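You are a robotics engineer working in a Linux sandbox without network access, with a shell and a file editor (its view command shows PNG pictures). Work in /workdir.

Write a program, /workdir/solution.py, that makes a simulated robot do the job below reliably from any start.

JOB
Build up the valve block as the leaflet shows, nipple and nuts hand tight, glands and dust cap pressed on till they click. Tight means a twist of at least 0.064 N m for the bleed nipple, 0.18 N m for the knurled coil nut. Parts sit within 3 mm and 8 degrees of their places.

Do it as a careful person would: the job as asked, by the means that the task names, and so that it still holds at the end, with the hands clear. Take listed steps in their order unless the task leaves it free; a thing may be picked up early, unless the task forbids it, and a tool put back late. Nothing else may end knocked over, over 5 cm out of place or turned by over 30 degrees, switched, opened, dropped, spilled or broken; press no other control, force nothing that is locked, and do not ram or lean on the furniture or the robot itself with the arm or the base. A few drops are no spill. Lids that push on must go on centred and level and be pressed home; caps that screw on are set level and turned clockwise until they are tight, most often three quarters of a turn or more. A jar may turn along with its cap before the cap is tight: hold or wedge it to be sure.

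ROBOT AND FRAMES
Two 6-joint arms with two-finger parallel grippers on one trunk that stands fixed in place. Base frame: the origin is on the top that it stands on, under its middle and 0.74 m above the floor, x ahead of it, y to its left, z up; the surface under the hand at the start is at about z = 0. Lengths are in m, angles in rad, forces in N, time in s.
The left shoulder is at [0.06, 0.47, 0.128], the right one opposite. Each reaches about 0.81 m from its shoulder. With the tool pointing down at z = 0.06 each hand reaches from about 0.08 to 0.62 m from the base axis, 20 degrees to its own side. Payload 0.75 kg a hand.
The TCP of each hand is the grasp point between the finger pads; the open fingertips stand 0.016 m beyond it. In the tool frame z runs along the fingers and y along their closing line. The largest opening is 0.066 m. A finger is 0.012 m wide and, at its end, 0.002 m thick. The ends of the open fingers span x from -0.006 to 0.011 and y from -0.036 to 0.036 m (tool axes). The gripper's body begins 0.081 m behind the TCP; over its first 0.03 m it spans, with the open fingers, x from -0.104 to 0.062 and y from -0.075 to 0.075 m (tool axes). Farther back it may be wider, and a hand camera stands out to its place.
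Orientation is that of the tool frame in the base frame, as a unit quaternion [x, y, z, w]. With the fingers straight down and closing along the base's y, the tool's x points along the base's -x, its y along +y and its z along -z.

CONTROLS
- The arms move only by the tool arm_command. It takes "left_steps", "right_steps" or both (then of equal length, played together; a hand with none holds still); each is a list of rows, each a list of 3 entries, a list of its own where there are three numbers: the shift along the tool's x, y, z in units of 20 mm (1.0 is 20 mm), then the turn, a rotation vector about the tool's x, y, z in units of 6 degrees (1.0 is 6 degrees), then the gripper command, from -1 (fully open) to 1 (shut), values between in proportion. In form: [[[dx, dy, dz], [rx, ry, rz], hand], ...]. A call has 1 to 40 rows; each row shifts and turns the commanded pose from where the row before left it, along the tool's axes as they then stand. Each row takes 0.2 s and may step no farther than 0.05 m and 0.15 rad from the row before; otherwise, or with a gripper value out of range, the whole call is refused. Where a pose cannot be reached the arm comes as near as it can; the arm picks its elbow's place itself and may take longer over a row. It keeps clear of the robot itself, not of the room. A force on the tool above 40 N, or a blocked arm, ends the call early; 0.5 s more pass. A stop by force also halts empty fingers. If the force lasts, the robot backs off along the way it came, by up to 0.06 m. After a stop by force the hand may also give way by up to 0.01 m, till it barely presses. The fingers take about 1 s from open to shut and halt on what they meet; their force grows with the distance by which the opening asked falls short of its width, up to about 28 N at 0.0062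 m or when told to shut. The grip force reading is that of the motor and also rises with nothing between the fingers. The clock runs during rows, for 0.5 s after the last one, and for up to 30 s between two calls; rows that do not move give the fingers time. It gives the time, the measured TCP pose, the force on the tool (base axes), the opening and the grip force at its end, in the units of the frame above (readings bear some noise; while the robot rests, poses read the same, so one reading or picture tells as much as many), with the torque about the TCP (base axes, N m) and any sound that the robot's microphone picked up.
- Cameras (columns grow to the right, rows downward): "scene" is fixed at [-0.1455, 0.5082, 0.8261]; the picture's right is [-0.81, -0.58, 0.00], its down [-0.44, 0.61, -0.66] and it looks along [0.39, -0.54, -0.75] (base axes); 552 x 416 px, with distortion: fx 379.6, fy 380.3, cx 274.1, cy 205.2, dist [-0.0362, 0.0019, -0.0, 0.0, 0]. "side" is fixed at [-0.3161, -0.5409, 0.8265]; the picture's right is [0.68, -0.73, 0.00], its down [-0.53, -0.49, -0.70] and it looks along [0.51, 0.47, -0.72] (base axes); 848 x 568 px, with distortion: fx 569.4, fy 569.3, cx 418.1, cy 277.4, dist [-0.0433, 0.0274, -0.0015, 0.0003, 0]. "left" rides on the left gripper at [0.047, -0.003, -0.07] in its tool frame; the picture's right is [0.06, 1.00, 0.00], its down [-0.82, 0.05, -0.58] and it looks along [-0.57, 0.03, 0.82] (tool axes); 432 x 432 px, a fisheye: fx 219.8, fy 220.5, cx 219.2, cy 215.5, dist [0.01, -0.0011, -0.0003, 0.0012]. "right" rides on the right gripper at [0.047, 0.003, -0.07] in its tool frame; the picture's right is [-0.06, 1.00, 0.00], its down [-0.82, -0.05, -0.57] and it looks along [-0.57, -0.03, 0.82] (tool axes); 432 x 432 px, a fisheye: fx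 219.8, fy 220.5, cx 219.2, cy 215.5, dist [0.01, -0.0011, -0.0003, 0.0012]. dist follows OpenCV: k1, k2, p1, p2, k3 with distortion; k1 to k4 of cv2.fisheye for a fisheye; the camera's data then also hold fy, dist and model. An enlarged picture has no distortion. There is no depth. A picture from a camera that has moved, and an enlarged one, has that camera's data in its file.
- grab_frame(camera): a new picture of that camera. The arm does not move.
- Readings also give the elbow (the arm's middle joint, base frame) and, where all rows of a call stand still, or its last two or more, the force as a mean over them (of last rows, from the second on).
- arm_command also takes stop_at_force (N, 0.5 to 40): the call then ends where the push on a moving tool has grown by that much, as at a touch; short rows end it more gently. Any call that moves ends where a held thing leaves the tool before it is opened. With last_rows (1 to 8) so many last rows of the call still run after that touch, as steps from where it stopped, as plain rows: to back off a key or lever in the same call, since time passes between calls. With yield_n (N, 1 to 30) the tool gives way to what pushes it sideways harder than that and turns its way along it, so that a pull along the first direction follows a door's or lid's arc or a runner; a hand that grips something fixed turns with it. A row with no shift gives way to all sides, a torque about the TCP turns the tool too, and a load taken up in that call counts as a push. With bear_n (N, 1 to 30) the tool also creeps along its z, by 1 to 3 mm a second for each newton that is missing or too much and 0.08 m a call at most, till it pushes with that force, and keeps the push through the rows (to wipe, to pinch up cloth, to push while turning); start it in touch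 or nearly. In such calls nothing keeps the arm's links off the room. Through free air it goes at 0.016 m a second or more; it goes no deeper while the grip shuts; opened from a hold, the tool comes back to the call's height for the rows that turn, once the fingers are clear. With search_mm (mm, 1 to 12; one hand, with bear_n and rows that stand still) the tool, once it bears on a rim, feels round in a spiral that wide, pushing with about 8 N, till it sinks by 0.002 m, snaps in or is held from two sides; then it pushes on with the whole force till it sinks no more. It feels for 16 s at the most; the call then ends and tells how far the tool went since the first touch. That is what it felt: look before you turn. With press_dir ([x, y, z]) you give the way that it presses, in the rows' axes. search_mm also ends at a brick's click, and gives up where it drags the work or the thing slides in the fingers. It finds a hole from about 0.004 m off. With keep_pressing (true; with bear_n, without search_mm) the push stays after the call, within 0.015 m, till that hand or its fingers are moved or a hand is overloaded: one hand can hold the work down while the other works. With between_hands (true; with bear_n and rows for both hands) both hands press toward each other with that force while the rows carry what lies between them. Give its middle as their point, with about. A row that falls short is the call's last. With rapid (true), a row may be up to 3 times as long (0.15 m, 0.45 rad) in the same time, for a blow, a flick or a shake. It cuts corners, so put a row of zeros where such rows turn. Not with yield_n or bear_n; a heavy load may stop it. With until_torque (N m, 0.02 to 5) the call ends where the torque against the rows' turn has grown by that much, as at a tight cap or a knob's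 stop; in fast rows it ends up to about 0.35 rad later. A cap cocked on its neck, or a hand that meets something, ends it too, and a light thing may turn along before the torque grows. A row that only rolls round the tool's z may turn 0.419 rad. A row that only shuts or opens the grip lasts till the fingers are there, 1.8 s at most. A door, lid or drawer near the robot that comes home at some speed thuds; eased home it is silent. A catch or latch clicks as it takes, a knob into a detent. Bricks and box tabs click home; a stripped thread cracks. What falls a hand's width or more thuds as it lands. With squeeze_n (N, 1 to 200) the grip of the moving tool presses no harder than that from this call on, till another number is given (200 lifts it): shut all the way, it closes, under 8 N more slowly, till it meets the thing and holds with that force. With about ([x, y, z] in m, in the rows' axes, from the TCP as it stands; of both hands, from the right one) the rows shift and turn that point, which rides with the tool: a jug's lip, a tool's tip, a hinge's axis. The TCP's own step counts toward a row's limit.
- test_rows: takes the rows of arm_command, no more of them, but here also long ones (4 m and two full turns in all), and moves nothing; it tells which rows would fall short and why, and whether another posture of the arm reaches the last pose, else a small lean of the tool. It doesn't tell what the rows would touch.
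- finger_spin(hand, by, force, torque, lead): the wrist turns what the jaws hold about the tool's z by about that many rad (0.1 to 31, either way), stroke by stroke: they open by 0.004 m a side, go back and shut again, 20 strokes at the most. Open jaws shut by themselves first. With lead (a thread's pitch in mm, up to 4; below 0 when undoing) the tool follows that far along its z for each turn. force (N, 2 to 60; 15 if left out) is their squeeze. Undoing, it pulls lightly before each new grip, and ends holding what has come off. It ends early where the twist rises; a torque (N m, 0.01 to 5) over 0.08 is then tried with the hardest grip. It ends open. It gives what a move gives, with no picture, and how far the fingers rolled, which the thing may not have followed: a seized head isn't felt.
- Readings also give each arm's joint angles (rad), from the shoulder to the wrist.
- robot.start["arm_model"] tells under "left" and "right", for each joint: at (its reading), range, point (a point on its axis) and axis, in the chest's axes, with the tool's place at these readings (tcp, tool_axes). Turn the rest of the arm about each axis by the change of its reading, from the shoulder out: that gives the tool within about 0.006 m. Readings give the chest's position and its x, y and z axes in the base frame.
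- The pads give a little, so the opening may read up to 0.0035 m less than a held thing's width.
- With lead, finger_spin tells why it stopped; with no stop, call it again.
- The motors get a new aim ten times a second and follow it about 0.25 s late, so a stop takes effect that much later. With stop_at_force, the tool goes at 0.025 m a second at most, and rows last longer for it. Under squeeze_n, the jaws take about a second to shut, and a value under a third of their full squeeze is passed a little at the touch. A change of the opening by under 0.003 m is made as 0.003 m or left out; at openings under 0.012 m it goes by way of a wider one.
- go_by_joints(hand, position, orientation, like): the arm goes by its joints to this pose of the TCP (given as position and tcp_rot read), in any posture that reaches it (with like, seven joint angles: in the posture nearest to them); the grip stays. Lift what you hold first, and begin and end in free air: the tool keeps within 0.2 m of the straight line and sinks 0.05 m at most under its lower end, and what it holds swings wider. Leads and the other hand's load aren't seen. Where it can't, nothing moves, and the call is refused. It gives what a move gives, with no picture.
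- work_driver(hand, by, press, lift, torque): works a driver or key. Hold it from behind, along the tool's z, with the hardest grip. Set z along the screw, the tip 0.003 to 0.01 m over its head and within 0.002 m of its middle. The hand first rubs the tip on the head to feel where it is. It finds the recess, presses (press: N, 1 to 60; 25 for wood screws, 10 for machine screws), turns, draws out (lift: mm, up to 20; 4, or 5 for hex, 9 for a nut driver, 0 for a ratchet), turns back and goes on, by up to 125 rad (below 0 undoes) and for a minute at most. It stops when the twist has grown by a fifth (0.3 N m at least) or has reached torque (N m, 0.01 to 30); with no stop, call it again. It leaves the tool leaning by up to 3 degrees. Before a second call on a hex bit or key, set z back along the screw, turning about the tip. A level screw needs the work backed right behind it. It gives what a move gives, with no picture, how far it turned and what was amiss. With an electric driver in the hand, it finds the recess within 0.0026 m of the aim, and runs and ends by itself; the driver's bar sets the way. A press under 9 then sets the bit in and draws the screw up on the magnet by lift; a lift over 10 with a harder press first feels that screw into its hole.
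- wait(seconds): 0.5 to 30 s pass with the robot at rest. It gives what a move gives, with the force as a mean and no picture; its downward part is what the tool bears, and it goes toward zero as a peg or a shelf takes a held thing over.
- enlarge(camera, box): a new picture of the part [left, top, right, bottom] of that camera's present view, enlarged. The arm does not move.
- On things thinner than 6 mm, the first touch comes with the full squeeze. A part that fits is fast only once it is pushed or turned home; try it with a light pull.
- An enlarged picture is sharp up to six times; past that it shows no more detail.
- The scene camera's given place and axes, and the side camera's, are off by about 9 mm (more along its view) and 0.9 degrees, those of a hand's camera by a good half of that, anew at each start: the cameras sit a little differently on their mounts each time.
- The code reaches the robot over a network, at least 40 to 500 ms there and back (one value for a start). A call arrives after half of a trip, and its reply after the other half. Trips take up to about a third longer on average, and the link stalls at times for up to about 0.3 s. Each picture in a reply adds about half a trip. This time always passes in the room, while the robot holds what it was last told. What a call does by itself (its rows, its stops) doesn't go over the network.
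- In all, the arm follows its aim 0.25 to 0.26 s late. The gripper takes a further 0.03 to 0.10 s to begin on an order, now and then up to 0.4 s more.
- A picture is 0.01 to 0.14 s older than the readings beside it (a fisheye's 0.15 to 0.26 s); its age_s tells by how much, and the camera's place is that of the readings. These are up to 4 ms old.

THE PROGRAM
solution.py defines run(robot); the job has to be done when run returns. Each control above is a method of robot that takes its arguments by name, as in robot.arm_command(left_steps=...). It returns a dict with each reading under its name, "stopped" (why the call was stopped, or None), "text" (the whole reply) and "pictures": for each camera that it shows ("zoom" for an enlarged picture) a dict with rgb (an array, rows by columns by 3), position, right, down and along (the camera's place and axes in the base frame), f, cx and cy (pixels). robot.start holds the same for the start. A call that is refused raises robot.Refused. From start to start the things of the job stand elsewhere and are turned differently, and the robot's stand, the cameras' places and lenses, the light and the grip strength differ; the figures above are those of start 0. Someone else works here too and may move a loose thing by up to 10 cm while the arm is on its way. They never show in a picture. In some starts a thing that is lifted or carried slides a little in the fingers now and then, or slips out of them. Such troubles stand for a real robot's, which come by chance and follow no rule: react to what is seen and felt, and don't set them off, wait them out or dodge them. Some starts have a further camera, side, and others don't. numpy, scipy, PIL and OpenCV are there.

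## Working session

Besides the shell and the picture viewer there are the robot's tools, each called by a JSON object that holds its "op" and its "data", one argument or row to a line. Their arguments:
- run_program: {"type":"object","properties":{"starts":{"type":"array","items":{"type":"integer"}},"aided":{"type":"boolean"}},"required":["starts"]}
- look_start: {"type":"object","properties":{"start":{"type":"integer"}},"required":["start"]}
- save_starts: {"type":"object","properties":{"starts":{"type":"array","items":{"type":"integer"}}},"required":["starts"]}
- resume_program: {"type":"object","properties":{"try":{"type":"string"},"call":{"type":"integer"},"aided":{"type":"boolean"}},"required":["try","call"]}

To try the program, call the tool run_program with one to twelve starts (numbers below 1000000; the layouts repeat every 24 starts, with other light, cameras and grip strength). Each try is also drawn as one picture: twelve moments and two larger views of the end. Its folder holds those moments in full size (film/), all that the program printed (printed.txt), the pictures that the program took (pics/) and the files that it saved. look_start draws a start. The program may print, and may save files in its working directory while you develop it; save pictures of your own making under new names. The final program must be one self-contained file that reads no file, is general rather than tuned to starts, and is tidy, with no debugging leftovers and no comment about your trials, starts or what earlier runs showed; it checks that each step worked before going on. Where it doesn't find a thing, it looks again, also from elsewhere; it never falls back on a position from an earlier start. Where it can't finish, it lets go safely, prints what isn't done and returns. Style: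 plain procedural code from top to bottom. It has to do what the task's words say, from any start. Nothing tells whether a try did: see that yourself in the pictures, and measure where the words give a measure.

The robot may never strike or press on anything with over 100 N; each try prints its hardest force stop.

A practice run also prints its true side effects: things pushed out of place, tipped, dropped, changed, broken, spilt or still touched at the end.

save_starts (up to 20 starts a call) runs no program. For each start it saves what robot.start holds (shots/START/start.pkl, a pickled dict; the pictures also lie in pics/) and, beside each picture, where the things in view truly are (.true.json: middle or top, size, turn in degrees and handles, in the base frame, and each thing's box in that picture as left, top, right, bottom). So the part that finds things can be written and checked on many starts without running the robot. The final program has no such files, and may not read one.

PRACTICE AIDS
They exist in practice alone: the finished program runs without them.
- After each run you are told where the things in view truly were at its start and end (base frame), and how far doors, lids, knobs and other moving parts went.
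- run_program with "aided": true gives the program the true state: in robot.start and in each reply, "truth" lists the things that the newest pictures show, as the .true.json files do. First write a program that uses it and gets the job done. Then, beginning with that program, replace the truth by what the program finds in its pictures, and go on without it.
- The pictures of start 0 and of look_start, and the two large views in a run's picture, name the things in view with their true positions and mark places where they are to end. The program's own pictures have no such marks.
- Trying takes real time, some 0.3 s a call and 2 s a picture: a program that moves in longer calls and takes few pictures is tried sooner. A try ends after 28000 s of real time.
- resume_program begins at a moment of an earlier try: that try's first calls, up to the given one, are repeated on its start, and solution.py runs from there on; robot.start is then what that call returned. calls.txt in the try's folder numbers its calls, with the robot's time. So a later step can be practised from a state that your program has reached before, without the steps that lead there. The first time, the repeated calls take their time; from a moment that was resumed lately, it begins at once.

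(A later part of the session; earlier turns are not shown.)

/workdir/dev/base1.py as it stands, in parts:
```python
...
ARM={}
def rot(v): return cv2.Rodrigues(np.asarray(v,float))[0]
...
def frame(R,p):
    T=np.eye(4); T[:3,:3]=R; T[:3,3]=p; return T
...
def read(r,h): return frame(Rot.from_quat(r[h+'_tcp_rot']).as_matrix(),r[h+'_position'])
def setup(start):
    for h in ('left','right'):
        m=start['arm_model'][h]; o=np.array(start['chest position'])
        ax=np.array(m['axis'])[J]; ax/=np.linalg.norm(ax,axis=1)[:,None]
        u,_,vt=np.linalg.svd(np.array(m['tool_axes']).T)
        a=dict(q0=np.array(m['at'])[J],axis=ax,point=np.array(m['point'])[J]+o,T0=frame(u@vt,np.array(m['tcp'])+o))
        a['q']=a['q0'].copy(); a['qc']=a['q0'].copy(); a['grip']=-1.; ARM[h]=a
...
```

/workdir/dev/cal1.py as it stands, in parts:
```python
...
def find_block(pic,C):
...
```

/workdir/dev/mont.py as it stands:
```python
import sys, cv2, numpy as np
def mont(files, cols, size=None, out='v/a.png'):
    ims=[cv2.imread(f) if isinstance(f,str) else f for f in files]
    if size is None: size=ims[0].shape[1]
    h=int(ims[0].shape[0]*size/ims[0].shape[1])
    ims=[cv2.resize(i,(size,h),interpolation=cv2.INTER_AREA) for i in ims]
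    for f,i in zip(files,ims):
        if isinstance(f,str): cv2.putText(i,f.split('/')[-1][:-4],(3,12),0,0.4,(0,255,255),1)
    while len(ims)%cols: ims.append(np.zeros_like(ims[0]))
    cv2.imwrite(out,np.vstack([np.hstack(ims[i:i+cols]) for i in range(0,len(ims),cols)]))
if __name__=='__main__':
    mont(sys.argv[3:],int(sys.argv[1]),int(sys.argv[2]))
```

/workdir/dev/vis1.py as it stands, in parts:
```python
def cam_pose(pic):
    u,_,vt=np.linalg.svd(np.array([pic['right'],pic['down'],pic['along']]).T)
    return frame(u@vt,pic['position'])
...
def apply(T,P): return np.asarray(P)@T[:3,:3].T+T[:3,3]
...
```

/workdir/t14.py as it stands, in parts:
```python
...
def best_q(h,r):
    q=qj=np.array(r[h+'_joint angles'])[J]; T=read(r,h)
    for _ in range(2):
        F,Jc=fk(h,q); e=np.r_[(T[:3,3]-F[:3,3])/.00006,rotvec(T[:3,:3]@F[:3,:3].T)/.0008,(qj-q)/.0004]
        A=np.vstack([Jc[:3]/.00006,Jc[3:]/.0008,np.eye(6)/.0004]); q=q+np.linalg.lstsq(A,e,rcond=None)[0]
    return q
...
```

View /workdir/start0/pics/000_scene.png

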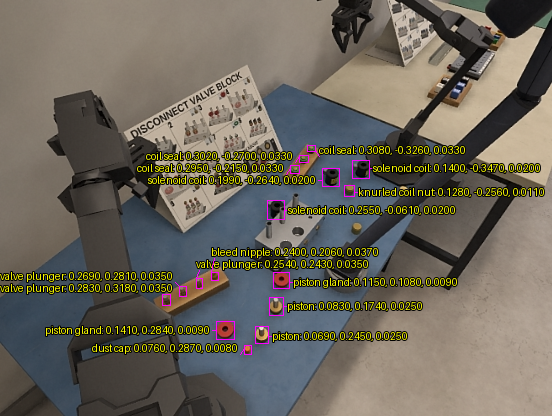

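View /workdir/start0/pics/000_side.png

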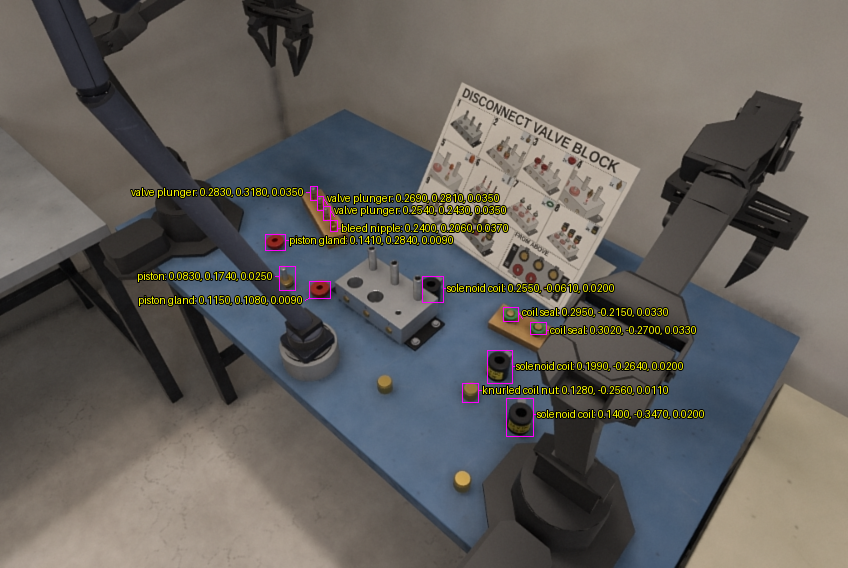

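```bash
cd /workdir; cat > t16.py <<'E'
exec(open('t14.py').read().split('for run in')[0])
np.set_printoptions(precision=0,suppress=True,linewidth=200)
for run in ('007_start0','007_start6'):
    D=pickle.load(open(f'runs/{run}/log.pkl','rb')); setup(D['start'])
    for l in D['log']:
        if l['kind']=='move':
            h=l['h']; q=best_q(h,l['r']); d=l['qs'][-1]-l['qs'][max(0,len(l['qs'])-5)]
            print(len(l['qs']),(q-l['qs'][-1])*1000,(l['q']-l['qs'][-1])*1000,np.sign(d)*(np.abs(d)>.02),l['qs'][-1]*100,l['r']['stopped'], 'short' in l['r']['text'])
E
python3 t16.py
```

```text
11 [-0. 12.  8.  2.  1. -6.] [-0. 11.  9.  2.  0. -6.] [ 1.  1. -1.  0.  1.  1.] [118.  43. 100.   0. 172. 118.] None False
11 [-1.  4. 18.  2. -1.  5.] [-1.  4. 18.  2. -1.  6.] [ 1.  1. -1. -0.  0. -1.] [135.  61.  85.  -6. 169.  16.] None False
13 [-2. 32.  5. -0. -3.  6.] [-2. 32.  5. -1. -3.  7.] [ 0. -0.  0. -0. -0. -1.] [ 139.   57.   90.   -6.  168. -122.] None False
16 [ -3. -59. 177.   7. -90.  10.] [ -3. -58. 175.   9. -88.  10.] [ 0.  1.  0. -1.  1. -0.] [140. 103.  23. -13. 228. -14.] None False
22 [-0. 29. -2. -2.  6.  2.] [ 0. 28. -0. -4.  4.  3.] [-0. -1.  1.  1. -1. -1.] [124.  13. 163.   9. 101.  96.] None False
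16 [-1.  6. 15. -1. -0. -6.] [-1.  6. 16. -1. -1. -6.] [ 0.  1. -1. -0.  1.  1.] [133.  46. 111.  -6. 158. 251.] None False
15 [ 2.  4. 22. -5. -8. -1.] [  2.   4.  23.  -6. -10.  -2.] [-1.  1. -1.  1.  1. -1.] [112.  75.  65.  27. 189. 118.] None False
10 [-2. 37. -1.  4. -1. -1.] [-2. 36.  0.  4. -2. -2.] [ 1. -0.  1. -1. -1.  1.] [152.  49.  99. -36. 165. 148.] None False
13 [ 3. 13.  2. -4.  2.  5.] [ 3. 16. -3. -4.  6.  4.] [-0.  1.  0.  0.  1. -0.] [127.  83.  54.   3. 213.  66.] None False
17 [ 2. 32. -3. -3.  7.  3.] [ 2. 31. -2. -3.  5.  2.] [-1. -1.  1.  1. -1. -1.] [111.  24. 143.  26. 131. 152.] None False
7 [-1. 27. 15.  2. -1.  3.] [-0. 27. 15.  0. -2.  3.] [ 1. -1. -0. -1.  1. -1.] [119.   6. 141.  -6. 168. 117.] None False
7 [ 6. 12. -5. -2.  1.  3.] [ 7. 12. -5. -2.  1.  3.] [-1. -1.  1.  0. -0. -1.] [ 90. -61. 220.  -6. 156.  88.] None False
7 [ 4. 10. -3. -2.  1. -1.] [ 4.  9. -2. -2.  0. -1.] [0. 0. 0. 0. 0. 0.] [ 90. -61. 220.  -6. 156.  88.] None False
7 [ 1.  7. -1. -3.  1. -4.] [ 0.  7. -1. -2.  1. -5.] [0. 0. 0. 0. 0. 0.] [ 90. -61. 220.  -6. 156.  88.] None False
7 [ 1.  7. -0. -3.  1.  1.] [ 0.  7. -0. -2.  1. -1.] [0. 0. 0. 0. 0. 0.] [ 90. -61. 220.  -6. 156.  88.] None False
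7 [ 1.  7.  0. -3.  1.  1.] [ 1.  7.  0. -3.  2.  0.] [0. 0. 0. 0. 0. 0.] [ 90. -61. 220.  -6. 156.  88.] None False
7 [ 1.  7.  1. -3.  2.  1.] [-0.  7.  1. -2.  2. -1.] [0. 0. 0. 0. 0. 0.] [ 90. -61. 220.  -6. 156.  88.] None False
8 [-8.  4. 21.  2. -6. -8.] [-7.  4. 21.  0. -6. -6.] [ 1.  1. -1. -0. -1.  1.] [153. -12. 211.  -6. 117. 151.] None False
11 [-0. 10. -0.  1.  0.  1.] [-1. 10. -0.  2.  0.  1.] [-0. -0.  0.  0. -0. -1.] [150. -13. 217.  -6. 111.  28.] None False
12 [-0. 16. 16. -0. -3. -1.] [-0. 15. 17. -0. -6. -0.] [-1. -0. -0. -0.  1. -1.] [ 132.  -21.  213.   -6.  122. -130.] None False
15 [  2.   3.  -4. -13.  -4.   6.] [  3.   2.  -4. -14.  -4.   9.] [-1.  0.  0.  1.  0. -1.] [  91.  -11.  231.   61.  113. -208.] None False
27 [-1. 16. 16. -1. -4. -5.] [-1. 16. 17. -0. -5. -5.] [ 1. -0. -1. -1.  1.  1.] [132. -23. 208.  -6. 130. 130.] None False
7 [ -7.  -3.   6.   2.   7. -12.] [ -7.  -3.   6.   1.   5. -11.] [-1.  1. -0. -0. -1. -1.] [ 62. -25. 220.  -6. 119.  60.] None False
11 [-1.  4. -0. -3. -2.  3.] [-1.  4. -0. -3. -2.  3.] [-0.  0.  0.  0. -0. -1.] [ 58. -22. 224.  -6. 114. -64.] None False
11 [-5. 11. -1. -0. -2. -5.] [-3. 10. -1. -2. -3. -4.] [ 1. -1.  0. -0.  1.  1.] [ 72. -38. 226.  -6. 127.  70.] None False
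16 [-5. 14. -1.  2. -0.  4.] [-5. 14. -1.  2. -1.  2.] [ 1. -1.  1. -1. -1.  1.] [120. -50. 262. -79.  93. 161.] None False
10 [ 4.  6. 13. -5. -3. -1.] [ 3.  5. 13. -4. -3. -4.] [-1.  1. -1.  1.  1. -1.] [ 72. -40. 221.  -6. 135.  70.] None False
7 [-8. -1. -0. -0. -1. -9.] [-9. -1.  1. -0. -2. -9.] [ 1.  1.  1. -1. -1.  1.] [121. -40. 248.  -6. 108. 118.] None False
11 [ 3. 10. -0. -1. -2.  4.] [ 3. 11. -1. -1. -1.  3.] [-0. -0.  0. -0.  0. -1.] [116. -43. 250.  -6. 108.  -6.] None False
11 [-7. 10. 15.  2. -5. -9.] [ -8.  10.  15.   3.  -5. -11.] [ 1. -0. -1. -0.  1.  1.] [137. -51. 241.  -6. 125. 135.] None False
15 [-5.  1.  2.  5. -5. -3.] [-5.  1.  2.  5. -6. -3.] [ 1.  1.  0. -1.  1.  1.] [195. -31. 254. -65. 123. 223.] None False
9 [ 3.  7. 21. -4. -8.  1.] [ 1.  6. 21. -2. -9. -3.] [-1. -1. -1.  1.  1. -1.] [137. -53. 235.  -6. 133. 135.] None False
7 [-1. -4. 20.  3. -5. -7.] [-1. -4. 20.  3. -5. -7.] [-1.  1. -1. -1.  0. -1.] [100.  -7. 204.  -6. 118.  98.] None False
11 [ 4.  5. -1. -3.  1.  6.] [ 3.  5. -1. -2.  0.  5.] [-0.  0.  0.  0. -0. -1.] [ 97.  -6. 208.  -6. 113. -26.] None False
11 [-1. 18. 17. -3. -5.  1.] [-1. 18. 17. -3. -5.  1.] [ 1. -1. -0. -0.  1.  1.] [110. -15. 206.  -6. 124. 108.] None False
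14 [-3. 17. -1.  4. -0. -3.] [-3. 17. -2.  5.  0. -4.] [ 1. -0.  1. -1. -0.  1.] [149. -13. 231. -78. 104. 189.] None False
10 [ 2. 10. 17. -2. -4. -2.] [ 1. 10. 17. -2. -4. -1.] [-1.  0. -1.  1.  1. -1.] [110. -17. 201.  -6. 131. 108.] None False
7 [ 7.  5.  2. -4.  6.  9.] [ 6.  4.  3. -3.  4.  7.] [ 1. -1.  1. -0. -1.  1.] [154. -46. 252.  -6. 109. 152.] None False
11 [-5.  6. -0.  1. -0. -3.] [-5.  7. -1.  1.  1. -3.] [-0. -0.  0. -0.  0. -1.] [150. -50. 255.  -6. 110.  28.] None False
12 [ -9.  11.  16.   2.  -5. -12.] [-10.  11.  17.   3.  -5. -14.] [-1. -0. -1. -0.  1. -1.] [ 126.  -59.  246.   -6.  128. -136.] None False
16 [ 67. -37.  -4. -56. -38.  94.] [ 67. -37.  -4. -56. -37.  93.] [-1.  1.  0.  1.  1. -1.] [  60.  -38.  260.   51.  126. -230.] None False
27 [102.  32.   8. -71.  12. 119.] [103.  31.   9. -72.  12. 119.] [ 1. -0. -1. -1.  1.  1.] [126. -61. 240.  -6. 136. 123.] None False
11 [ -1.   4.  31.   1. -17.  -6.] [ -2.   4.  31.   1. -17.  -6.] [ 1.  1. -1.  0.  1.  1.] [118.  43. 100.   0. 172. 118.] None False
11 [-5.  7. -3.  1.  8.  4.] [-5.  6. -1.  2.  7.  4.] [ 1.  0.  0. -0. -1. -1.] [131.  47. 109.  -0. 156.  11.] None False
13 [-1. 36. -3. -3.  1.  5.] [-1. 35. -3. -2.  0.  3.] [ 0. -0.  0. -0. -0. -1.] [ 137.   41.  116.   -1.  156. -123.] None False
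17 [ 2. 23.  3. -5.  5.  6.] [ 3. 23.  2. -8.  5.  6.] [-0. -1.  1.  1. -1. -1.] [126.   4. 173.  14.  98. -33.] None False
26 [  -3. -153.  387.   21. -202.   26.] [  -3. -152.  385.   21. -201.   25.] [ 0.  1. -1. -1.  1. -0.] [135. 109.   3. -12. 240. 107.] None False
16 [    1. -1081.  2249.    -1. -1135.     1.] [    0. -1080.  2248.     2. -1134.    -1.] [-0.  1. -1.  1.  0.  1.] [130. 143. -93.  -1. 263. 248.] None False
18 [   1. -749. 1542. -202. -719. -352.] [   1. -750. 1543. -203. -719. -350.] [-1. -0.  1.  1. -0.  1.] [108. 133. -57.  50. 247. 145.] None False
16 [  -2. -993. 2074.  240. -973.  459.] [  -3. -994. 2075.  241. -975.  460.] [ 1.  0. -1. -1. -0. -1.] [150. 136. -84. -54. 252. 103.] None False
14 [    2. -1241.  2571.  -231. -1209.  -545.] [    2. -1240.  2569.  -231. -1208.  -544.] [-1.  1. -1.  1. -1.  1.] [ 108.  146. -109.   55.  251.   95.] None False
22 [  3.   5.  63.  -6. -36.  -7.] [  2.   6.  61.  -6. -35.  -7.] [-0. -1.  1.  0. -1. -0.] [123.  88.  36.   9. 224. 175.] None False
8 [ 1. 28.  4. -2. -3.  1.] [ 1. 26.  6. -2. -4.  2.] [-0. -1.  1. -1. -1. -1.] [119.   5. 142.  -1. 166. 117.] None False
7 [-1.  9.  1.  1. -6. -2.] [-2. 10.  0.  2. -5. -2.] [-1. -1.  1. -0. -0. -1.] [ 91. -61. 220.  -1. 154.  89.] None False
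7 [-1.  9.  2.  1. -5. -2.] [-0. 10.  2.  1. -5. -0.] [0. 0. 0. 0. 0. 0.] [ 91. -61. 220.  -1. 154.  89.] None False
7 [-1.  8.  4.  1. -4. -2.] [-3.  8.  3.  2. -4. -3.] [0. 0. 0. 0. 0. 0.] [ 91. -61. 220.  -1. 154.  89.] None False
7 [-1.  7.  5.  1. -4. -2.] [-2.  8.  5.  1. -3. -2.] [0. 0. 0. 0. 0. 0.] [ 91. -61. 220.  -1. 154.  89.] None False
7 [-1.  6.  7.  1. -4. -2.] [-1.  6.  6.  1. -3. -1.] [0. 0. 0. 0. 0. 0.] [ 91. -61. 220.  -1. 154.  89.] None False
7 [-1.  6.  7.  1. -3. -2.] [ 1.  6.  7. -0. -2. -2.] [0. 0. 0. 0. 0. 0.] [ 91. -61. 220.  -1. 154.  89.] None False
8 [ 3.  9. 13. -1.  3.  3.] [ 4.  9. 13. -2.  3.  4.] [-0.  1. -1. -0. -1. -1.] [ 80.  12. 186.  -1. 115.  78.] None False
11 [ 3.  7.  0. -1.  0.  4.] [ 3.  6.  1. -2. -1.  5.] [-0.  0.  0. -0. -0. -1.] [ 77.  13. 190.  -1. 110. -45.] None False
10 [-4. 30.  6. -1. -7. -4.] [-4. 30.  6. -1. -7. -3.] [ 1. -1. -0.  0.  1.  1.] [ 86.   3. 189.  -1. 121.  85.] None False
15 [-5. 27. -4.  3.  1.  1.] [-5. 28. -4.  3.  2.  0.] [ 1. -1.  1. -1. -1.  1.] [116.  -3. 225. -80.  82. 167.] None False
11 [ 5.  8. 14. -6. -7.  8.] [ 5.  8. 15. -5. -8.  6.] [-1.  1. -1.  1.  1. -1.] [ 86.   0. 185.  -1. 127.  85.] None False
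5 [ -9.  25.   2.   3.  -5. -10.] [ -9.  25.   1.   3.  -5. -11.] [ 1. -1.  1.  0. -1.  1.] [111. -10. 212.  -1. 111. 109.] None False
11 [-3. 17. -1.  3. -0. -8.] [ -4.  17.  -1.   5.  -0. -10.] [-0.  0.  0. -0. -0. -1.] [107. -10. 217.  -1. 106. -14.] None False
10 [ -7.  20.  23.   1. -17.  -6.] [ -7.  21.  23.   0. -16.  -6.] [ 1. -1. -0.  0.  1.  1.] [123. -18. 213.  -1. 118. 121.] None False
14 [ -5.   5.   0.   1. -12.  -1.] [ -4.   5.  -0.   0. -11.   0.] [ 1.  0.  1. -1.  0.  1.] [164.  -9. 232. -71. 106. 202.] None False
9 [ -3.  23.  16.   1. -13.  -7.] [ -2.  25.  15.  -0. -10.  -6.] [-1. -0. -1.  1.  1. -1.] [123. -21. 208.  -1. 125. 121.] None False
```

```bash
cd /workdir; cat > t17.py <<'E'
exec(open('dev/base1.py').read())
import json,glob
np.set_printoptions(precision=3,suppress=True,linewidth=200)
S=pickle.load(open('shots/0/start.pkl','rb')); setup(S)
m=S['arm_model']['left']; print(m.keys()); print(np.array(m['range'])); print(ARM['left']['point']); print(ARM['left']['axis']); print(ARM['left']['T0'])
print(np.array(S['arm_model']['right']['range']).T,ARM['right']['axis'])
for s in range(14):
    S=pickle.load(open(f'shots/{s}/start.pkl','rb')); seen={}
    for f in glob.glob(f'shots/{s}/pics/*.true.json'):
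        d=json.load(open(f)); d=d if isinstance(d,list) else d.get('things',d)
        for t in d: seen[(t['name'],tuple(np.round(t['centre'][:2],2)))]=t
    print(s,list(S['pictures']),' '.join('%s(%d,%d)'%(k[0].split()[-1][:3],k[1][0]*100,k[1][1]*100) for k in sorted(seen)))
E
python3 t17.py; python3 dev/mont.py 5 400 shots/{0,1,2,3,4,5,6,7,8,9,10,11,12,13}/pics/000_scene.png
```

```text
dict_keys(['at', 'range', 'point', 'axis', 'slides', 'tcp', 'tool_axes'])
[[-3.054  3.054]
 [-1.815  1.222]
 [ 0.     0.   ]
 [ 0.035  3.107]
 [-3.054  3.054]
 [-1.833  2.199]
 [-3.054  3.054]]
[[0.06  0.47  0.08 ]
 [0.06  0.47  0.128]
 [0.048 0.478 0.433]
 [0.198 0.372 0.513]
 [0.272 0.319 0.553]
 [0.271 0.319 0.448]]
[[ 0.     0.    -1.   ]
 [ 0.581  0.814  0.   ]
 [ 0.581  0.814  0.   ]
 [-0.746  0.533 -0.398]
 [ 0.582  0.813 -0.001]
 [ 0.012 -0.007  1.   ]]
[[-1.     0.    -0.011  0.27 ]
 [ 0.     1.     0.007  0.32 ]
 [ 0.011  0.007 -1.     0.353]
 [ 0.     0.     0.     1.   ]]
[[-3.054 -1.815  0.     0.035 -3.054 -1.833 -3.054]
 [ 3.054  1.222  0.     3.107  3.054  2.199  3.054]] [[ 0.     0.     1.   ]
 [-0.002  1.     0.   ]
 [-0.002  1.     0.   ]
 [ 0.95   0.002  0.313]
 [-0.002  1.     0.   ]
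 [-0.012  0.001 -1.   ]]
0 ['scene', 'right', 'left', 'side'] nip(24,21) sea(30,-27) sea(30,-22) sea(31,-33) cap(8,28) nut(13,-26) pis(7,24) pis(8,17) gla(12,11) gla(14,28) coi(14,-35) coi(20,-26) coi(26,-6) plu(25,24) plu(27,28) plu(28,32)
1 ['scene', 'right', 'left', 'side'] nip(32,9) sea(21,-38) sea(21,-32) sea(21,-27) cap(1,22) nut(13,-16) pis(2,11) pis(9,13) gla(8,20) gla(17,18) coi(4,-9) coi(12,-26) coi(19,-17) plu(26,19) plu(28,16) plu(30,12)
2 ['scene', 'right', 'left', 'side'] nip(26,9) sea(28,-20) sea(30,-32) sea(30,-26) cap(-1,22) nut(1,-18) pis(8,14) pis(16,31) gla(6,21) gla(15,12) coi(11,-23) coi(13,-14) coi(20,-22) plu(27,13) plu(28,16) plu(31,20)
3 ['scene', 'right', 'left', 'side'] nip(1,-16) sea(0,30) sea(3,26) sea(7,22) cap(25,-36) nut(14,16) pis(20,-10) pis(26,-31) gla(16,-25) gla(26,-21) coi(17,25) coi(20,9) coi(27,8) plu(2,-19) plu(3,-23) plu(4,-27)
4 ['scene', 'right', 'left', 'side'] nip(25,8) sea(28,-27) sea(28,-22) sea(30,-16) cap(2,23) nut(9,-25) pis(-2,13) pis(11,4) gla(7,17) gla(8,24) coi(15,-26) coi(16,-20) coi(17,-34) plu(22,20) plu(23,16) plu(24,12)
5 ['scene', 'right', 'left', 'side'] nip(2,-12) sea(-6,16) sea(-5,21) sea(-4,27) cap(12,-33) nut(20,18) pis(24,-12) pis(31,-23) gla(14,-23) gla(20,-22) coi(10,19) coi(19,28) coi(20,0) plu(0,-24) plu(1,-20) plu(1,-16)
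6 ['scene', 'right', 'left', 'side'] nip(33,8) sea(32,-26) sea(33,-20) sea(34,-15) cap(0,30) nut(6,-6) pis(0,15) pis(6,21) gla(15,16) gla(24,14) coi(12,-14) coi(20,-28) coi(20,-20) plu(32,20) plu(33,12) plu(33,16)
7 ['scene', 'right', 'left', 'side'] nip(7,-15) sea(1,23) sea(2,18) sea(4,12) cap(14,-32) nut(36,19) pis(22,-11) pis(31,-8) gla(17,-25) gla(17,-18) coi(17,36) coi(21,16) coi(28,6) plu(7,-27) plu(7,-23) plu(7,-19)
8 ['scene', 'right', 'left', 'side'] nip(32,7) sea(28,-24) sea(28,-19) sea(28,-13) cap(19,20) nut(-2,-12) pis(5,11) pis(8,22) gla(12,16) gla(21,26) coi(6,-11) coi(12,-32) coi(14,-20) plu(32,11) plu(32,14) plu(33,18)
9 ['scene', 'right', 'left', 'side'] nip(28,8) sea(25,-36) sea(26,-31) sea(27,-25) cap(7,32) nut(17,-26) pis(1,15) pis(6,20) gla(19,14) gla(26,26) coi(11,-33) coi(11,-26) coi(16,-18) plu(27,16) plu(27,19) plu(28,12)
10 ['scene', 'right', 'left', 'side'] nip(22,17) sea(32,-31) sea(35,-27) sea(38,-22) cap(16,20) nut(5,-8) pis(2,16) pis(10,9) gla(9,19) gla(12,27) coi(12,-23) coi(19,-28) coi(25,-10) plu(23,20) plu(24,24) plu(25,28)
11 ['scene', 'right', 'left', 'side'] nip(33,10) sea(33,-28) sea(33,-22) sea(34,-16) cap(16,32) nut(5,-20) pis(6,11) pis(8,17) gla(5,23) gla(8,4) coi(5,-10) coi(14,-22) coi(18,-34) plu(33,14) plu(33,18) plu(33,22)
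12 ['scene', 'right', 'left', 'side'] nip(-1,-16) sea(-1,26) sea(-1,31) sea(0,20) cap(12,-34) nut(32,16) pis(25,-24) pis(28,-9) gla(11,-22) gla(20,-18) coi(11,18) coi(16,35) coi(19,16) plu(0,-20) plu(1,-24) plu(2,-28)
13 ['scene', 'right', 'left', 'side'] nip(32,11) sea(27,-16) sea(30,-22) sea(32,-27) cap(16,28) nut(6,-19) pis(-2,24) pis(3,11) gla(12,22) gla(21,15) coi(3,-11) coi(10,-28) coi(19,-34) plu(32,15) plu(32,19) plu(32,23)
```

View /workdir/v/a.png

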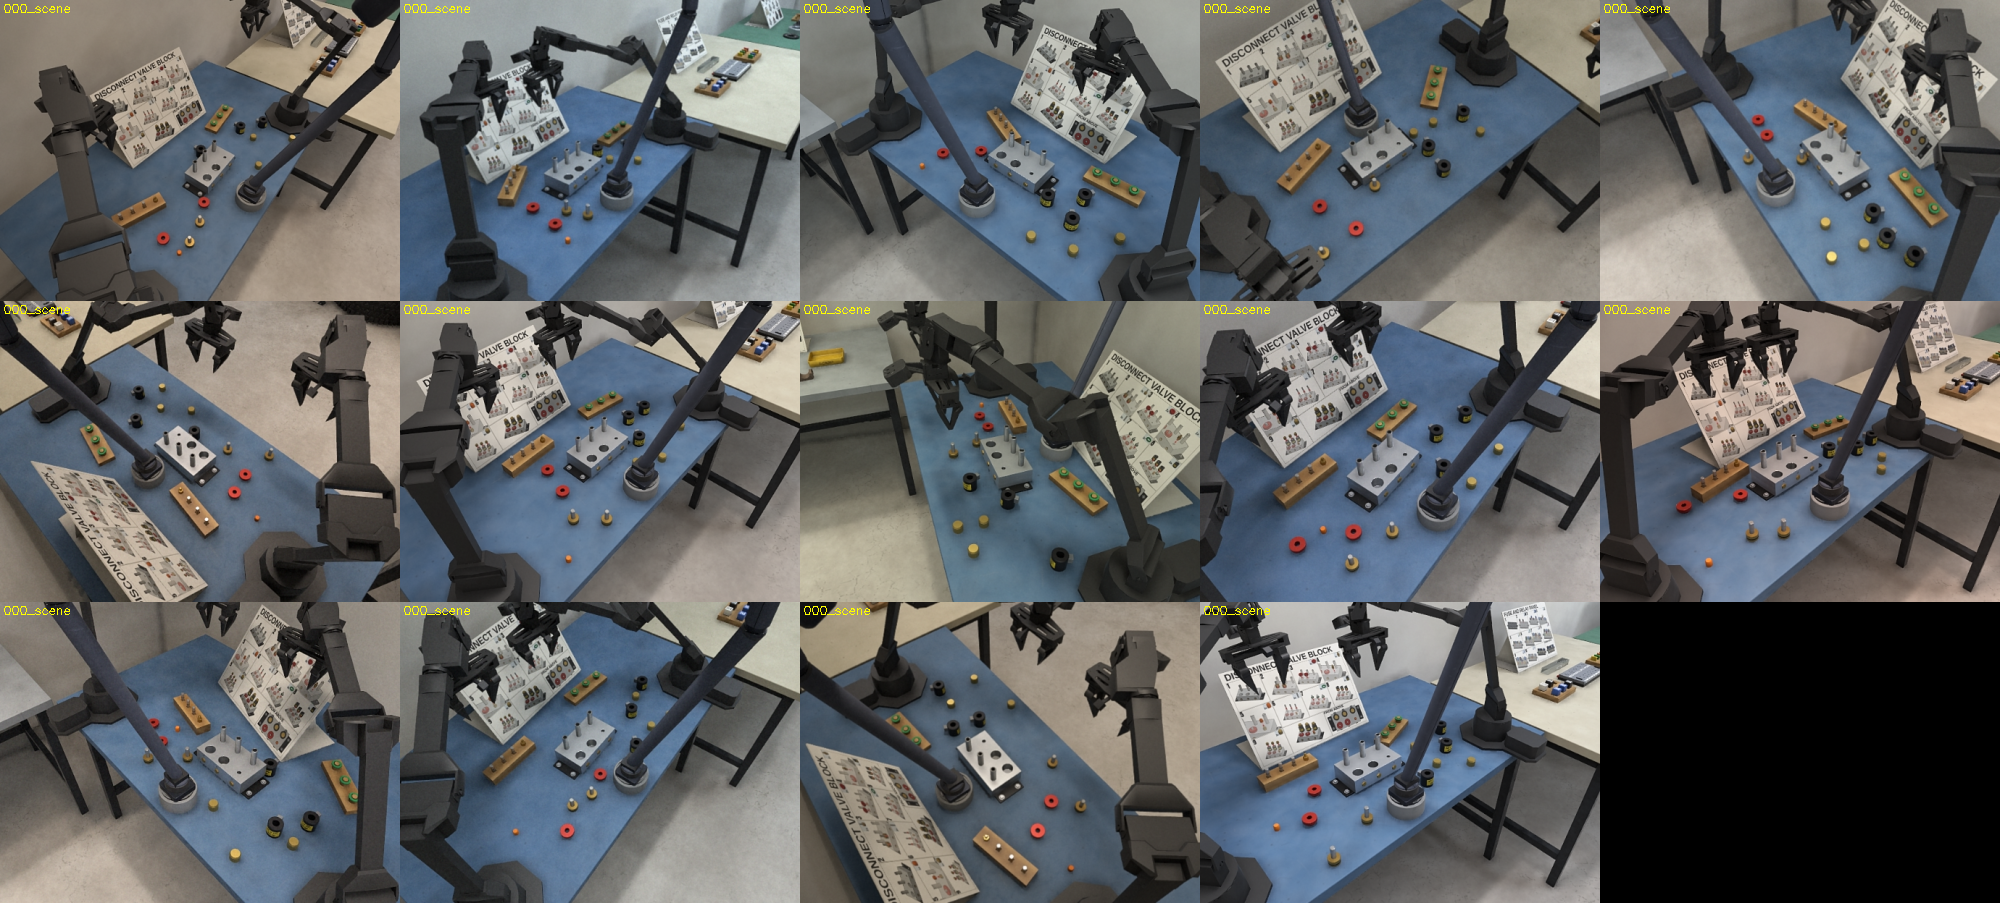

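```bash
cd /workdir; cat > t18.py <<'E'
for f in ('base1','vis1','blk1','cal1'): exec(open(f'dev/{f}.py').read())
np.set_printoptions(precision=3,suppress=True,linewidth=200)
for s in range(14):
    S=pickle.load(open(f'shots/{s}/start.pkl','rb')); o=[]
    for c in ('scene','side'):
        pic=S['pictures'][c]; C=cam_pose(pic)
        T,f=find_block(pic,C); B=C@T
        # keep it on the table
        d=B[:3,3]-C[:3,3]; p=C[:3,3]+d*(-C[2,3]/d[2]); o.append((f['good'],p,np.arctan2(B[1,0],B[0,0])))
    g,p,y=max(o,key=lambda t:t[0]); B=frame(rot([0,0,y]),p)
    P=apply(B,[[-.058,.025,0],[0,.025,0],[.058,.025,0],[.056,-.025,0]])
    print(s,'%.2f'%g,p[:2],'%.0f'%np.degrees(y),'agree %.3f'%np.linalg.norm(o[0][1]-o[1][1]),'L',np.linalg.norm(P[:,:2]-[.06,.47],axis=1),'R',np.linalg.norm(P[:,:2]-[.06,-.47],axis=1),'pole',np.linalg.norm(P[:,:2],axis=1))
E
python3 t18.py
```

```text
0 0.92 [ 0.181 -0.017] -91 agree 0.016 L [0.453 0.509 0.564 0.551] R [0.532 0.476 0.421 0.409] pole [0.211 0.207 0.219 0.172]
1 0.87 [ 0.164 -0.01 ] -90 agree 0.008 L [0.442 0.497 0.554 0.542] R [0.534 0.478 0.422 0.412] pole [0.195 0.19  0.201 0.154]
2 0.88 [ 0.155 -0.007] -90 agree 0.039 L [0.435 0.491 0.548 0.537] R [0.535 0.479 0.423 0.413] pole [0.187 0.18  0.191 0.144]
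3 0.86 [ 0.126 -0.031] 90 agree 0.013 L [0.561 0.503 0.445 0.454] R [0.383 0.441 0.498 0.503] pole [0.135 0.106 0.105 0.153]
4 0.93 [ 0.184 -0.018] -90 agree 0.014 L [0.455 0.51  0.566 0.553] R [0.531 0.476 0.421 0.408] pole [0.213 0.21  0.222 0.176]
5 0.88 [ 0.133 -0.026] 89 agree 0.056 L [0.555 0.498 0.44  0.451] R [0.39  0.447 0.505 0.51 ] pole [0.136 0.111 0.114 0.162]
6 0.94 [0.165 0.004] -90 agree 0.026 L [0.428 0.484 0.54  0.528] R [0.548 0.491 0.436 0.425] pole [0.2   0.19  0.198 0.15 ]
7 0.89 [0.188 0.008] 91 agree 0.015 L [0.53  0.473 0.417 0.433] R [0.433 0.489 0.546 0.556] pole [0.172 0.164 0.176 0.222]
8 0.84 [ 0.153 -0.02 ] -89 agree 0.019 L [0.448 0.504 0.561 0.551] R [0.521 0.465 0.41  0.399] pole [0.182 0.179 0.195 0.15 ]
9 0.89 [ 0.17  -0.011] -90 agree 0.003 L [0.444 0.5   0.556 0.544] R [0.534 0.478 0.423 0.412] pole [0.2   0.195 0.207 0.16 ]
10 0.95 [ 0.2   -0.002] -90 agree 0.019 L [0.446 0.5   0.555 0.54 ] R [0.551 0.496 0.442 0.428] pole [0.232 0.225 0.232 0.184]
11 0.90 [ 0.197 -0.016] -91 agree 0.045 L [0.458 0.512 0.567 0.552] R [0.537 0.482 0.428 0.414] pole [0.226 0.222 0.233 0.185]
12 0.88 [0.121 0.014] 90 agree 0.025 L [0.515 0.457 0.4   0.409] R [0.428 0.485 0.543 0.547] pole [0.106 0.097 0.12  0.162]
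13 0.88 [ 0.173 -0.017] -90 agree 0.011 L [0.451 0.506 0.562 0.55 ] R [0.529 0.473 0.418 0.407] pole [0.202 0.198 0.211 0.164]
```

```bash
cd /workdir; python3 t14.py; cat t13.py | head -60; ls runs/007_start0 runs/007_start0/pics | head -80 | tr '\n' ' '; head -c 2500 runs/007_start0/calls.txt
```

```text
J 1 cmd 2 3 4 4 5 5 6 7 7 8 8 9 10 9 8 8 7 7 6 5 5 4 4 3 2 2 1 1 0 -1 -1 -2 -2 -3 -4 -4 -5 -5 -6 -7 -7 -8 -8 -9 -10 -9 -8 -8 -7 -7 -6 -5
     q  1.2 1.2 1.2 1.3 1.1 1.6 4.7 4.7 6.1 5.9 5.9 6.2 9.6 9.6 8.8 8.7 8.6 8.6 7.6 6.8 6.3 6.5 5.5 5.2 4.7 4.2 4.1 3.9 3.1 2.9 -0.1 -0.4 -1.1 -1.2 -0.5 -3.8 -3.9 -3.6 -5.2 -5.2 -4.7 -4.8 -4.9 -6.9 -7.9 -7.8 -7.8 -7.7 -7.8 -7.5 -5.7 -5.6
J 2 cmd 6 8 9 11 12 14 15 17 18 20 21 23 24 23 21 20 18 17 15 14 12 11 9 8 6 5 3 2 0 -2 -3 -5 -6 -8 -9 -11 -12 -14 -15 -17 -18 -20 -21 -23 -24 -23 -21 -20 -18 -17 -15 -14
     q  5.9 6.1 11.1 12.3 12.6 12.3 18.5 18.5 18.9 24.4 25.1 25.4 26.4 26.7 27.1 27.2 27.3 27.6 27.9 27.7 27.7 27.2 27.0 27.0 27.2 26.9 25.8 25.3 25.2 24.8 24.7 24.4 23.9 23.6 22.5 20.5 20.5 16.9 15.4 14.9 12.6 11.6 7.8 7.8 7.2 6.6 6.1 5.9 4.9 4.6 4.6 4.6
J 3 cmd 6 8 9 10 12 14 15 16 18 20 21 22 24 22 21 20 18 16 15 14 12 10 9 8 6 4 3 2 0 -2 -3 -4 -6 -8 -9 -10 -12 -14 -15 -16 -18 -20 -21 -22 -24 -22 -21 -20 -18 -16 -15 -14
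     q  22.7 22.8 22.5 20.9 21.0 22.9 22.7 22.9 26.2 26.7 26.6 30.0 32.1 32.3 31.7 31.6 31.4 30.6 30.5 30.1 27.7 26.5 25.9 19.3 17.5 17.3 17.8 13.2 9.2 8.8 8.5 6.9 6.8 6.4 6.2 3.5 2.0 1.2 0.1 -2.8 -2.9 -8.4 -10.6 -11.1 -11.7 -11.7 -11.9 -11.9 -10.5 -8.9 -8.9 -8.9
J 5 cmd 4 5 6 7 8 9 10 11 12 13 14 15 16 15 14 13 12 11 10 9 8 7 6 5 4 3 2 1 0 -1 -2 -3 -4 -5 -6 -7 -8 -9 -10 -11 -12 -13 -14 -15 -16 -15 -14 -13 -12 -11 -10 -9
     q  -1.0 -1.1 8.0 9.8 9.7 6.3 9.8 9.9 9.2 14.6 14.9 12.8 11.3 11.5 12.7 14.6 14.4 11.1 10.6 10.5 10.6 5.4 5.1 7.6 5.7 5.5 3.8 4.1 6.0 5.7 5.4 2.9 -4.3 -4.3 -4.3 -4.7 -4.1 -6.4 -7.9 -7.8 -9.6 -9.9 -15.4 -15.6 -15.4 -15.0 -14.9 -15.1 -15.5 -11.2 -10.4 -10.3
max [ 3.8  4.  -2.9  2.6  6.9  8.9] min [ -3.5 -32.5 -26.2  -5.7  -7.4  -8.2]
dgA [ -1.4 -18.7  -8.6   0.1  -0.   -1.7] [0.7 4.2 2.3 0.7 2.8 1.7] mm [0.4 0.3 1.5]
dgB [ -0.9 -15.4 -10.3  -0.2   2.1   0.6] [1.2 1.  2.1 1.1 1.4 2.7] mm [0.6 0.5 0.7]
dgC [ -1.7 -15.6 -12.   -0.    3.3  -1. ] [1.4 1.4 2.4 0.9 2.3 1.6] mm [0.6 0.5 1. ]
dgD [ -0.9 -17.8  -6.9  -0.8   1.1  -0.2] [1.  1.6 4.7 0.9 3.8 2.4] mm [0.5 0.4 2. ]
slide1 up [ 4.4 12.8 17.7  0.2 -2.9  3.7] [1.8 1.1 1.1 1.  1.6 2. ] dn [-0.3 19.5  7.9 -0.1 -3.1  0.9] [2.4 1.1 1.5 2.  0.6 1.3]
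slide4 up [ 2.9 16.5 11.9  2.3  1.4  1.6] [1.8 0.1 1.1 1.9 0.8 0.9] dn [ 2.1 18.2  3.6 -1.3 -1.1  2.9] [1.1 1.9 3.1 1.5 2.  0.9]
slide10 up [ 2.7 17.7 11.8  1.   3.5  1.9] [1.6 1.  0.8 1.4 0.6 4.2] dn [ 1.8 16.4  3.3  0.7 -4.8  1.3] [0.5 2.6 2.1 1.3 3.6 1.1]
max [ 2.7 -0.2 -1.9  4.9  7.5  3. ] min [ -5.1 -33.5 -18.8  -6.5  -7.7  -8.4]
dgA [ -0.9 -17.9 -11.9  -0.3   1.5  -1.2] [0.7 3.9 2.8 0.9 0.9 1.3] mm [0.4 0.6 1.6]
dgB [ -1.3 -16.1  -9.   -0.2   2.8   1.4] [0.6 1.6 2.  1.7 1.4 2.5] mm [0.4 0.5 1.1]
dgC [ -1.7 -16.4 -12.2  -0.7   1.7  -0.4] [0.6 1.2 1.3 0.9 1.5 1.7] mm [0.3 0.3 0.6]
dgD [ -2.5 -16.4 -10.5  -0.1   3.1  -1.1] [0.6 1.6 1.2 0.9 1.3 2.3] mm [0.3 0.3 0.6]
slide1 up [ 3.6 16.6 10.1 -1.8 -0.3  3.5] [1.  0.7 2.3 1.4 1.3 1.7] dn [ 1.3 16.8  9.7 -2.6 -3.5  2.7] [0.9 2.8 5.6 1.7 3.1 3.5]
slide4 up [ 3.  16.5 11.5 -0.5  2.1  4.8] [0.9 1.2 2.6 2.7 1.4 2.2] dn [ 3.3 19.6  3.6 -2.3 -1.5  1.2] [0.8 1.8 2.1 0.9 3.  0.8]
slide10 up [ 2.8 17.1 14.1  1.   1.2  6.3] [1.7 0.3 2.  1.2 0.5 1.8] dn [ 2.6 16.8  4.3 -1.8 -5.8 -1.1] [1.2 1.9 1.3 1.  3.  2.1]
[[-440.     9.   -64.8 -190.6  -56.7   -0.1]
 [ 130.    30.6 -219.3   56.4 -191.5   -0.1]
 [   0.  -458.8 -298.6    0.1    0.     0. ]]
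src=open('t11.py').read()
exec(src[:src.index('P0=')]); exec(src[src.index('def build'):src.index('ims=[]')])
P0={'piston':[14.5,18,1,6,9.5,5.5,1.3],'valve plunger':[4.9,.9,42.3,44],'piston gland':[19,1,8,6.3,14.7],'dust cap':[7,5.3,12],'coil seal':[14,.8,9.2,31,6.8,37],'solenoid coil':[19,1.5,8.3,1.2]}
ims=[]
for run in('007_start0','007_start6'):
  D=pickle.load(open(f'runs/{run}/log.pkl','rb')); setup2(D['start']); CAL['x']=D['x']
  OBS[:]=[(h,q,T@frame(np.eye(3),[0,0,-.005])) for h,q,T in D['obs']]; print(calibrate(),CAL['x'].round(4)[CAL['x'].round(5)!=0].tolist())
  for name in P0:
    L=[l for l in D['log'] if l['kind']=='pic' and l['tag']==name]
    if not L: continue
    p=np.array(P0[name],float)
    def model(eye): P,Dd,v=build(name,p,eye); return P[v],Dd[v]
    for l in L:
        h=l['h']; ARM[h]['q']=l['q']; l['C']=true_cam(h,pic_q(h,l['pic'])); T=inv(l['C'])@frame(np.eye(3),np.r_[l['truth']['centre'][:2],0])
        for _ in range(2):
            T1,sc=slide(l['pic'],T,*model(inv(T)[:3,3]),60); W=l['C']@T1; e=l['C'][:3,3]; m=apply(W,[0,0,l['truth']['centre'][2]]); m=e+(m-e)*(l['truth']['centre'][2]-e[2])/(m[2]-e[2])
            T=inv(l['C'])@frame(np.eye(3),[m[0],m[1],0])
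        l['T'],f=fit(l['pic'],T,model,(5,4,3),sig=(.01,.01,.0001,1e-4,1e-4,1e-4))
    for reach in (4,3,3,2,2):
        obs=[]
        for l in L:
            eye=inv(l['T'])[:3,3]; P,Dd,v=build(name,p,eye); uv,n=normals(l['pic'],l['T'],P,Dd); d,ok=find_edges(l['pic'],uv,n,reach); obs.append((eye,ok&v&inside(l['pic'],uv),uv+d[:,None]*n,n))
        k=len(p); p0=p.copy()
        def f(x):
            o=[(x[:k]-p0)*2]
            for i,(l,(eye,ok,m,n)) in enumerate(zip(L,obs)):
                T=l['T']@frame(np.eye(3),x[k+3*i:k+3*i+3]/1000); e=((project(l['pic'],apply(T,build(name,x[:k],eye)[0]))-m)*n).sum(1)[ok]; o+=[np.sign(e)*np.sqrt(np.log1p((e/.8)**2)),[(l['C']@T)[2,3]*5000]]
            return np.concatenate(o)
        r=least_squares(f,np.r_[p,np.zeros(3*len(L))]); p=r.x[:k]
        for i,l in enumerate(L): l['T']=l['T']@frame(np.eye(3),r.x[k+3*i:k+3*i+3]/1000)
    print(name,p,np.median(np.abs(r.fun)).round(2),*[((l['C']@l['T'])[:3,3]-np.r_[l['truth']['centre'][:2],0])*1000 for l in L])
    ims.append(draw(L[2]['pic'],L[2]['T'],model))
mont(ims,3)
runs/007_start0: calls.txt film film.png log.pkl pics printed.txt solution.py  runs/007_start0/pics: 000_left.json 000_left.png 000_right.json 000_right.png 000_scene.json 000_scene.png 000_side.json 000_side.png 005_zoom.json 005_zoom.png 007_zoom.json 007_zoom.png 010_zoom.json 010_zoom.png 012_zoom.json 012_zoom.png 015_zoom.json 015_zoom.png 017_zoom.json 017_zoom.png 020_zoom.json 020_zoom.png 022_zoom.json 022_zoom.png 025_zoom.json 025_zoom.png 027_zoom.json 027_zoom.png 032_zoom.json 032_zoom.png 035_zoom.json 035_zoom.png 037_zoom.json 037_zoom.png 039_zoom.json 039_zoom.png 040_zoom.json 040_zoom.png 043_zoom.json 043_zoom.png 044_zoom.json 044_zoom.png 046_zoom.json 046_zoom.png 049_zoom.json 049_zoom.png 053_zoom.json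 053_zoom.png 057_zoom.json 057_zoom.png 059_zoom.json 059_zoom.png 063_zoom.json 063_zoom.png 067_zoom.json 067_zoom.png 069_zoom.json 069_zoom.png 073_zoom.json 073_zoom.png 077_zoom.json 077_zoom.png 079_zoom.json 079_zoom.png 083_zoom.json 083_zoom.png 087_zoom.json 087_zoom.png 089_zoom.json 089_zoom.png 1 1.2 s go_by_joints
2 2.4 s go_by_joints
3 5.1 s arm_command
4 5.2 s enlarge
5 8.8 s arm_command
6 8.8 s enlarge
7 12.2 s arm_command
8 12.3 s enlarge
9 16.3 s arm_command
10 16.3 s enlarge
11 21.6 s arm_command
12 21.6 s enlarge
13 25.6 s arm_command
14 25.7 s enlarge
15 29.5 s arm_command
16 29.6 s enlarge
17 32.5 s arm_command
18 32.5 s enlarge
19 36.0 s arm_command
20 36.1 s enlarge
21 40.4 s arm_command
22 40.5 s enlarge
23 42.8 s arm_command
24 44.8 s arm_command
25 46.7 s arm_command
26 46.8 s enlarge
27 49.0 s arm_command
28 49.0 s enlarge
29 51.2 s arm_command
30 51.2 s enlarge
31 53.4 s arm_command
32 53.5 s enlarge
33 53.6 s enlarge
34 55.7 s arm_command
35 55.8 s enlarge
36 55.9 s enlarge
37 58.0 s arm_command
38 58.1 s enlarge
39 60.9 s arm_command
40 60.9 s enlarge
41 63.9 s arm_command
42 67.5 s arm_command
43 67.5 s enlarge
44 73.5 s arm_command
45 75.5 s arm_command
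46 75.5 s enlarge
47 78.3 s arm_command
48 78.3 s enlarge
49 81.1 s arm_command
50 84.9 s arm_command
51 84.9 s enlarge
52 87.5 s arm_command
53 89.5 s arm_command
54 89.5 s enlarge
55 92.3 s arm_command
56 92.4 s enlarge
57 95.1 s arm_command
58 98.7 s arm_command
59 98.8 s enlarge
60 101.1 s arm_command
61 103.1 s arm_command
62 103.1 s enlarge
63 105.9 s arm_command
64 106.0 s enlarge
65 108.8 s arm_command
66 112.1 s arm_command
67 112.2 s enlarge
68 114.7 s arm_command
69 116.7 s arm_command
70 116.8 s enlarge
71 119.5 s arm_command
72 119.6 s enlarge
73 122.6 s arm_command
74 126.3 s arm_command
75 126.4 s enlarge
76 132.4 s arm_command
```

```bash
cd /workdir; cat > t19.py <<'E'
import pickle,sys; sys.path.insert(0,'dev')
from mont import *
D=pickle.load(open('runs/007_start0/log.pkl','rb')); ims=[l['pic']['rgb'][:,:,::-1].copy() for l in D['log'] if l['kind']=='pic' and 'truth' in l][::1]
D=pickle.load(open('runs/007_start6/log.pkl','rb')); ims+=[l['pic']['rgb'][:,:,::-1].copy() for l in D['log'] if l['kind']=='pic' and 'truth' in l]
print(len(ims)); mont([i for k,i in enumerate(ims) if k%3!=1],5,340)
E
python3 t19.py; ls v pics | head -60
```

```text
21
pics:

v:
a.png
b.png
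cal.pkl
cal0.pkl
tops.pkl
```

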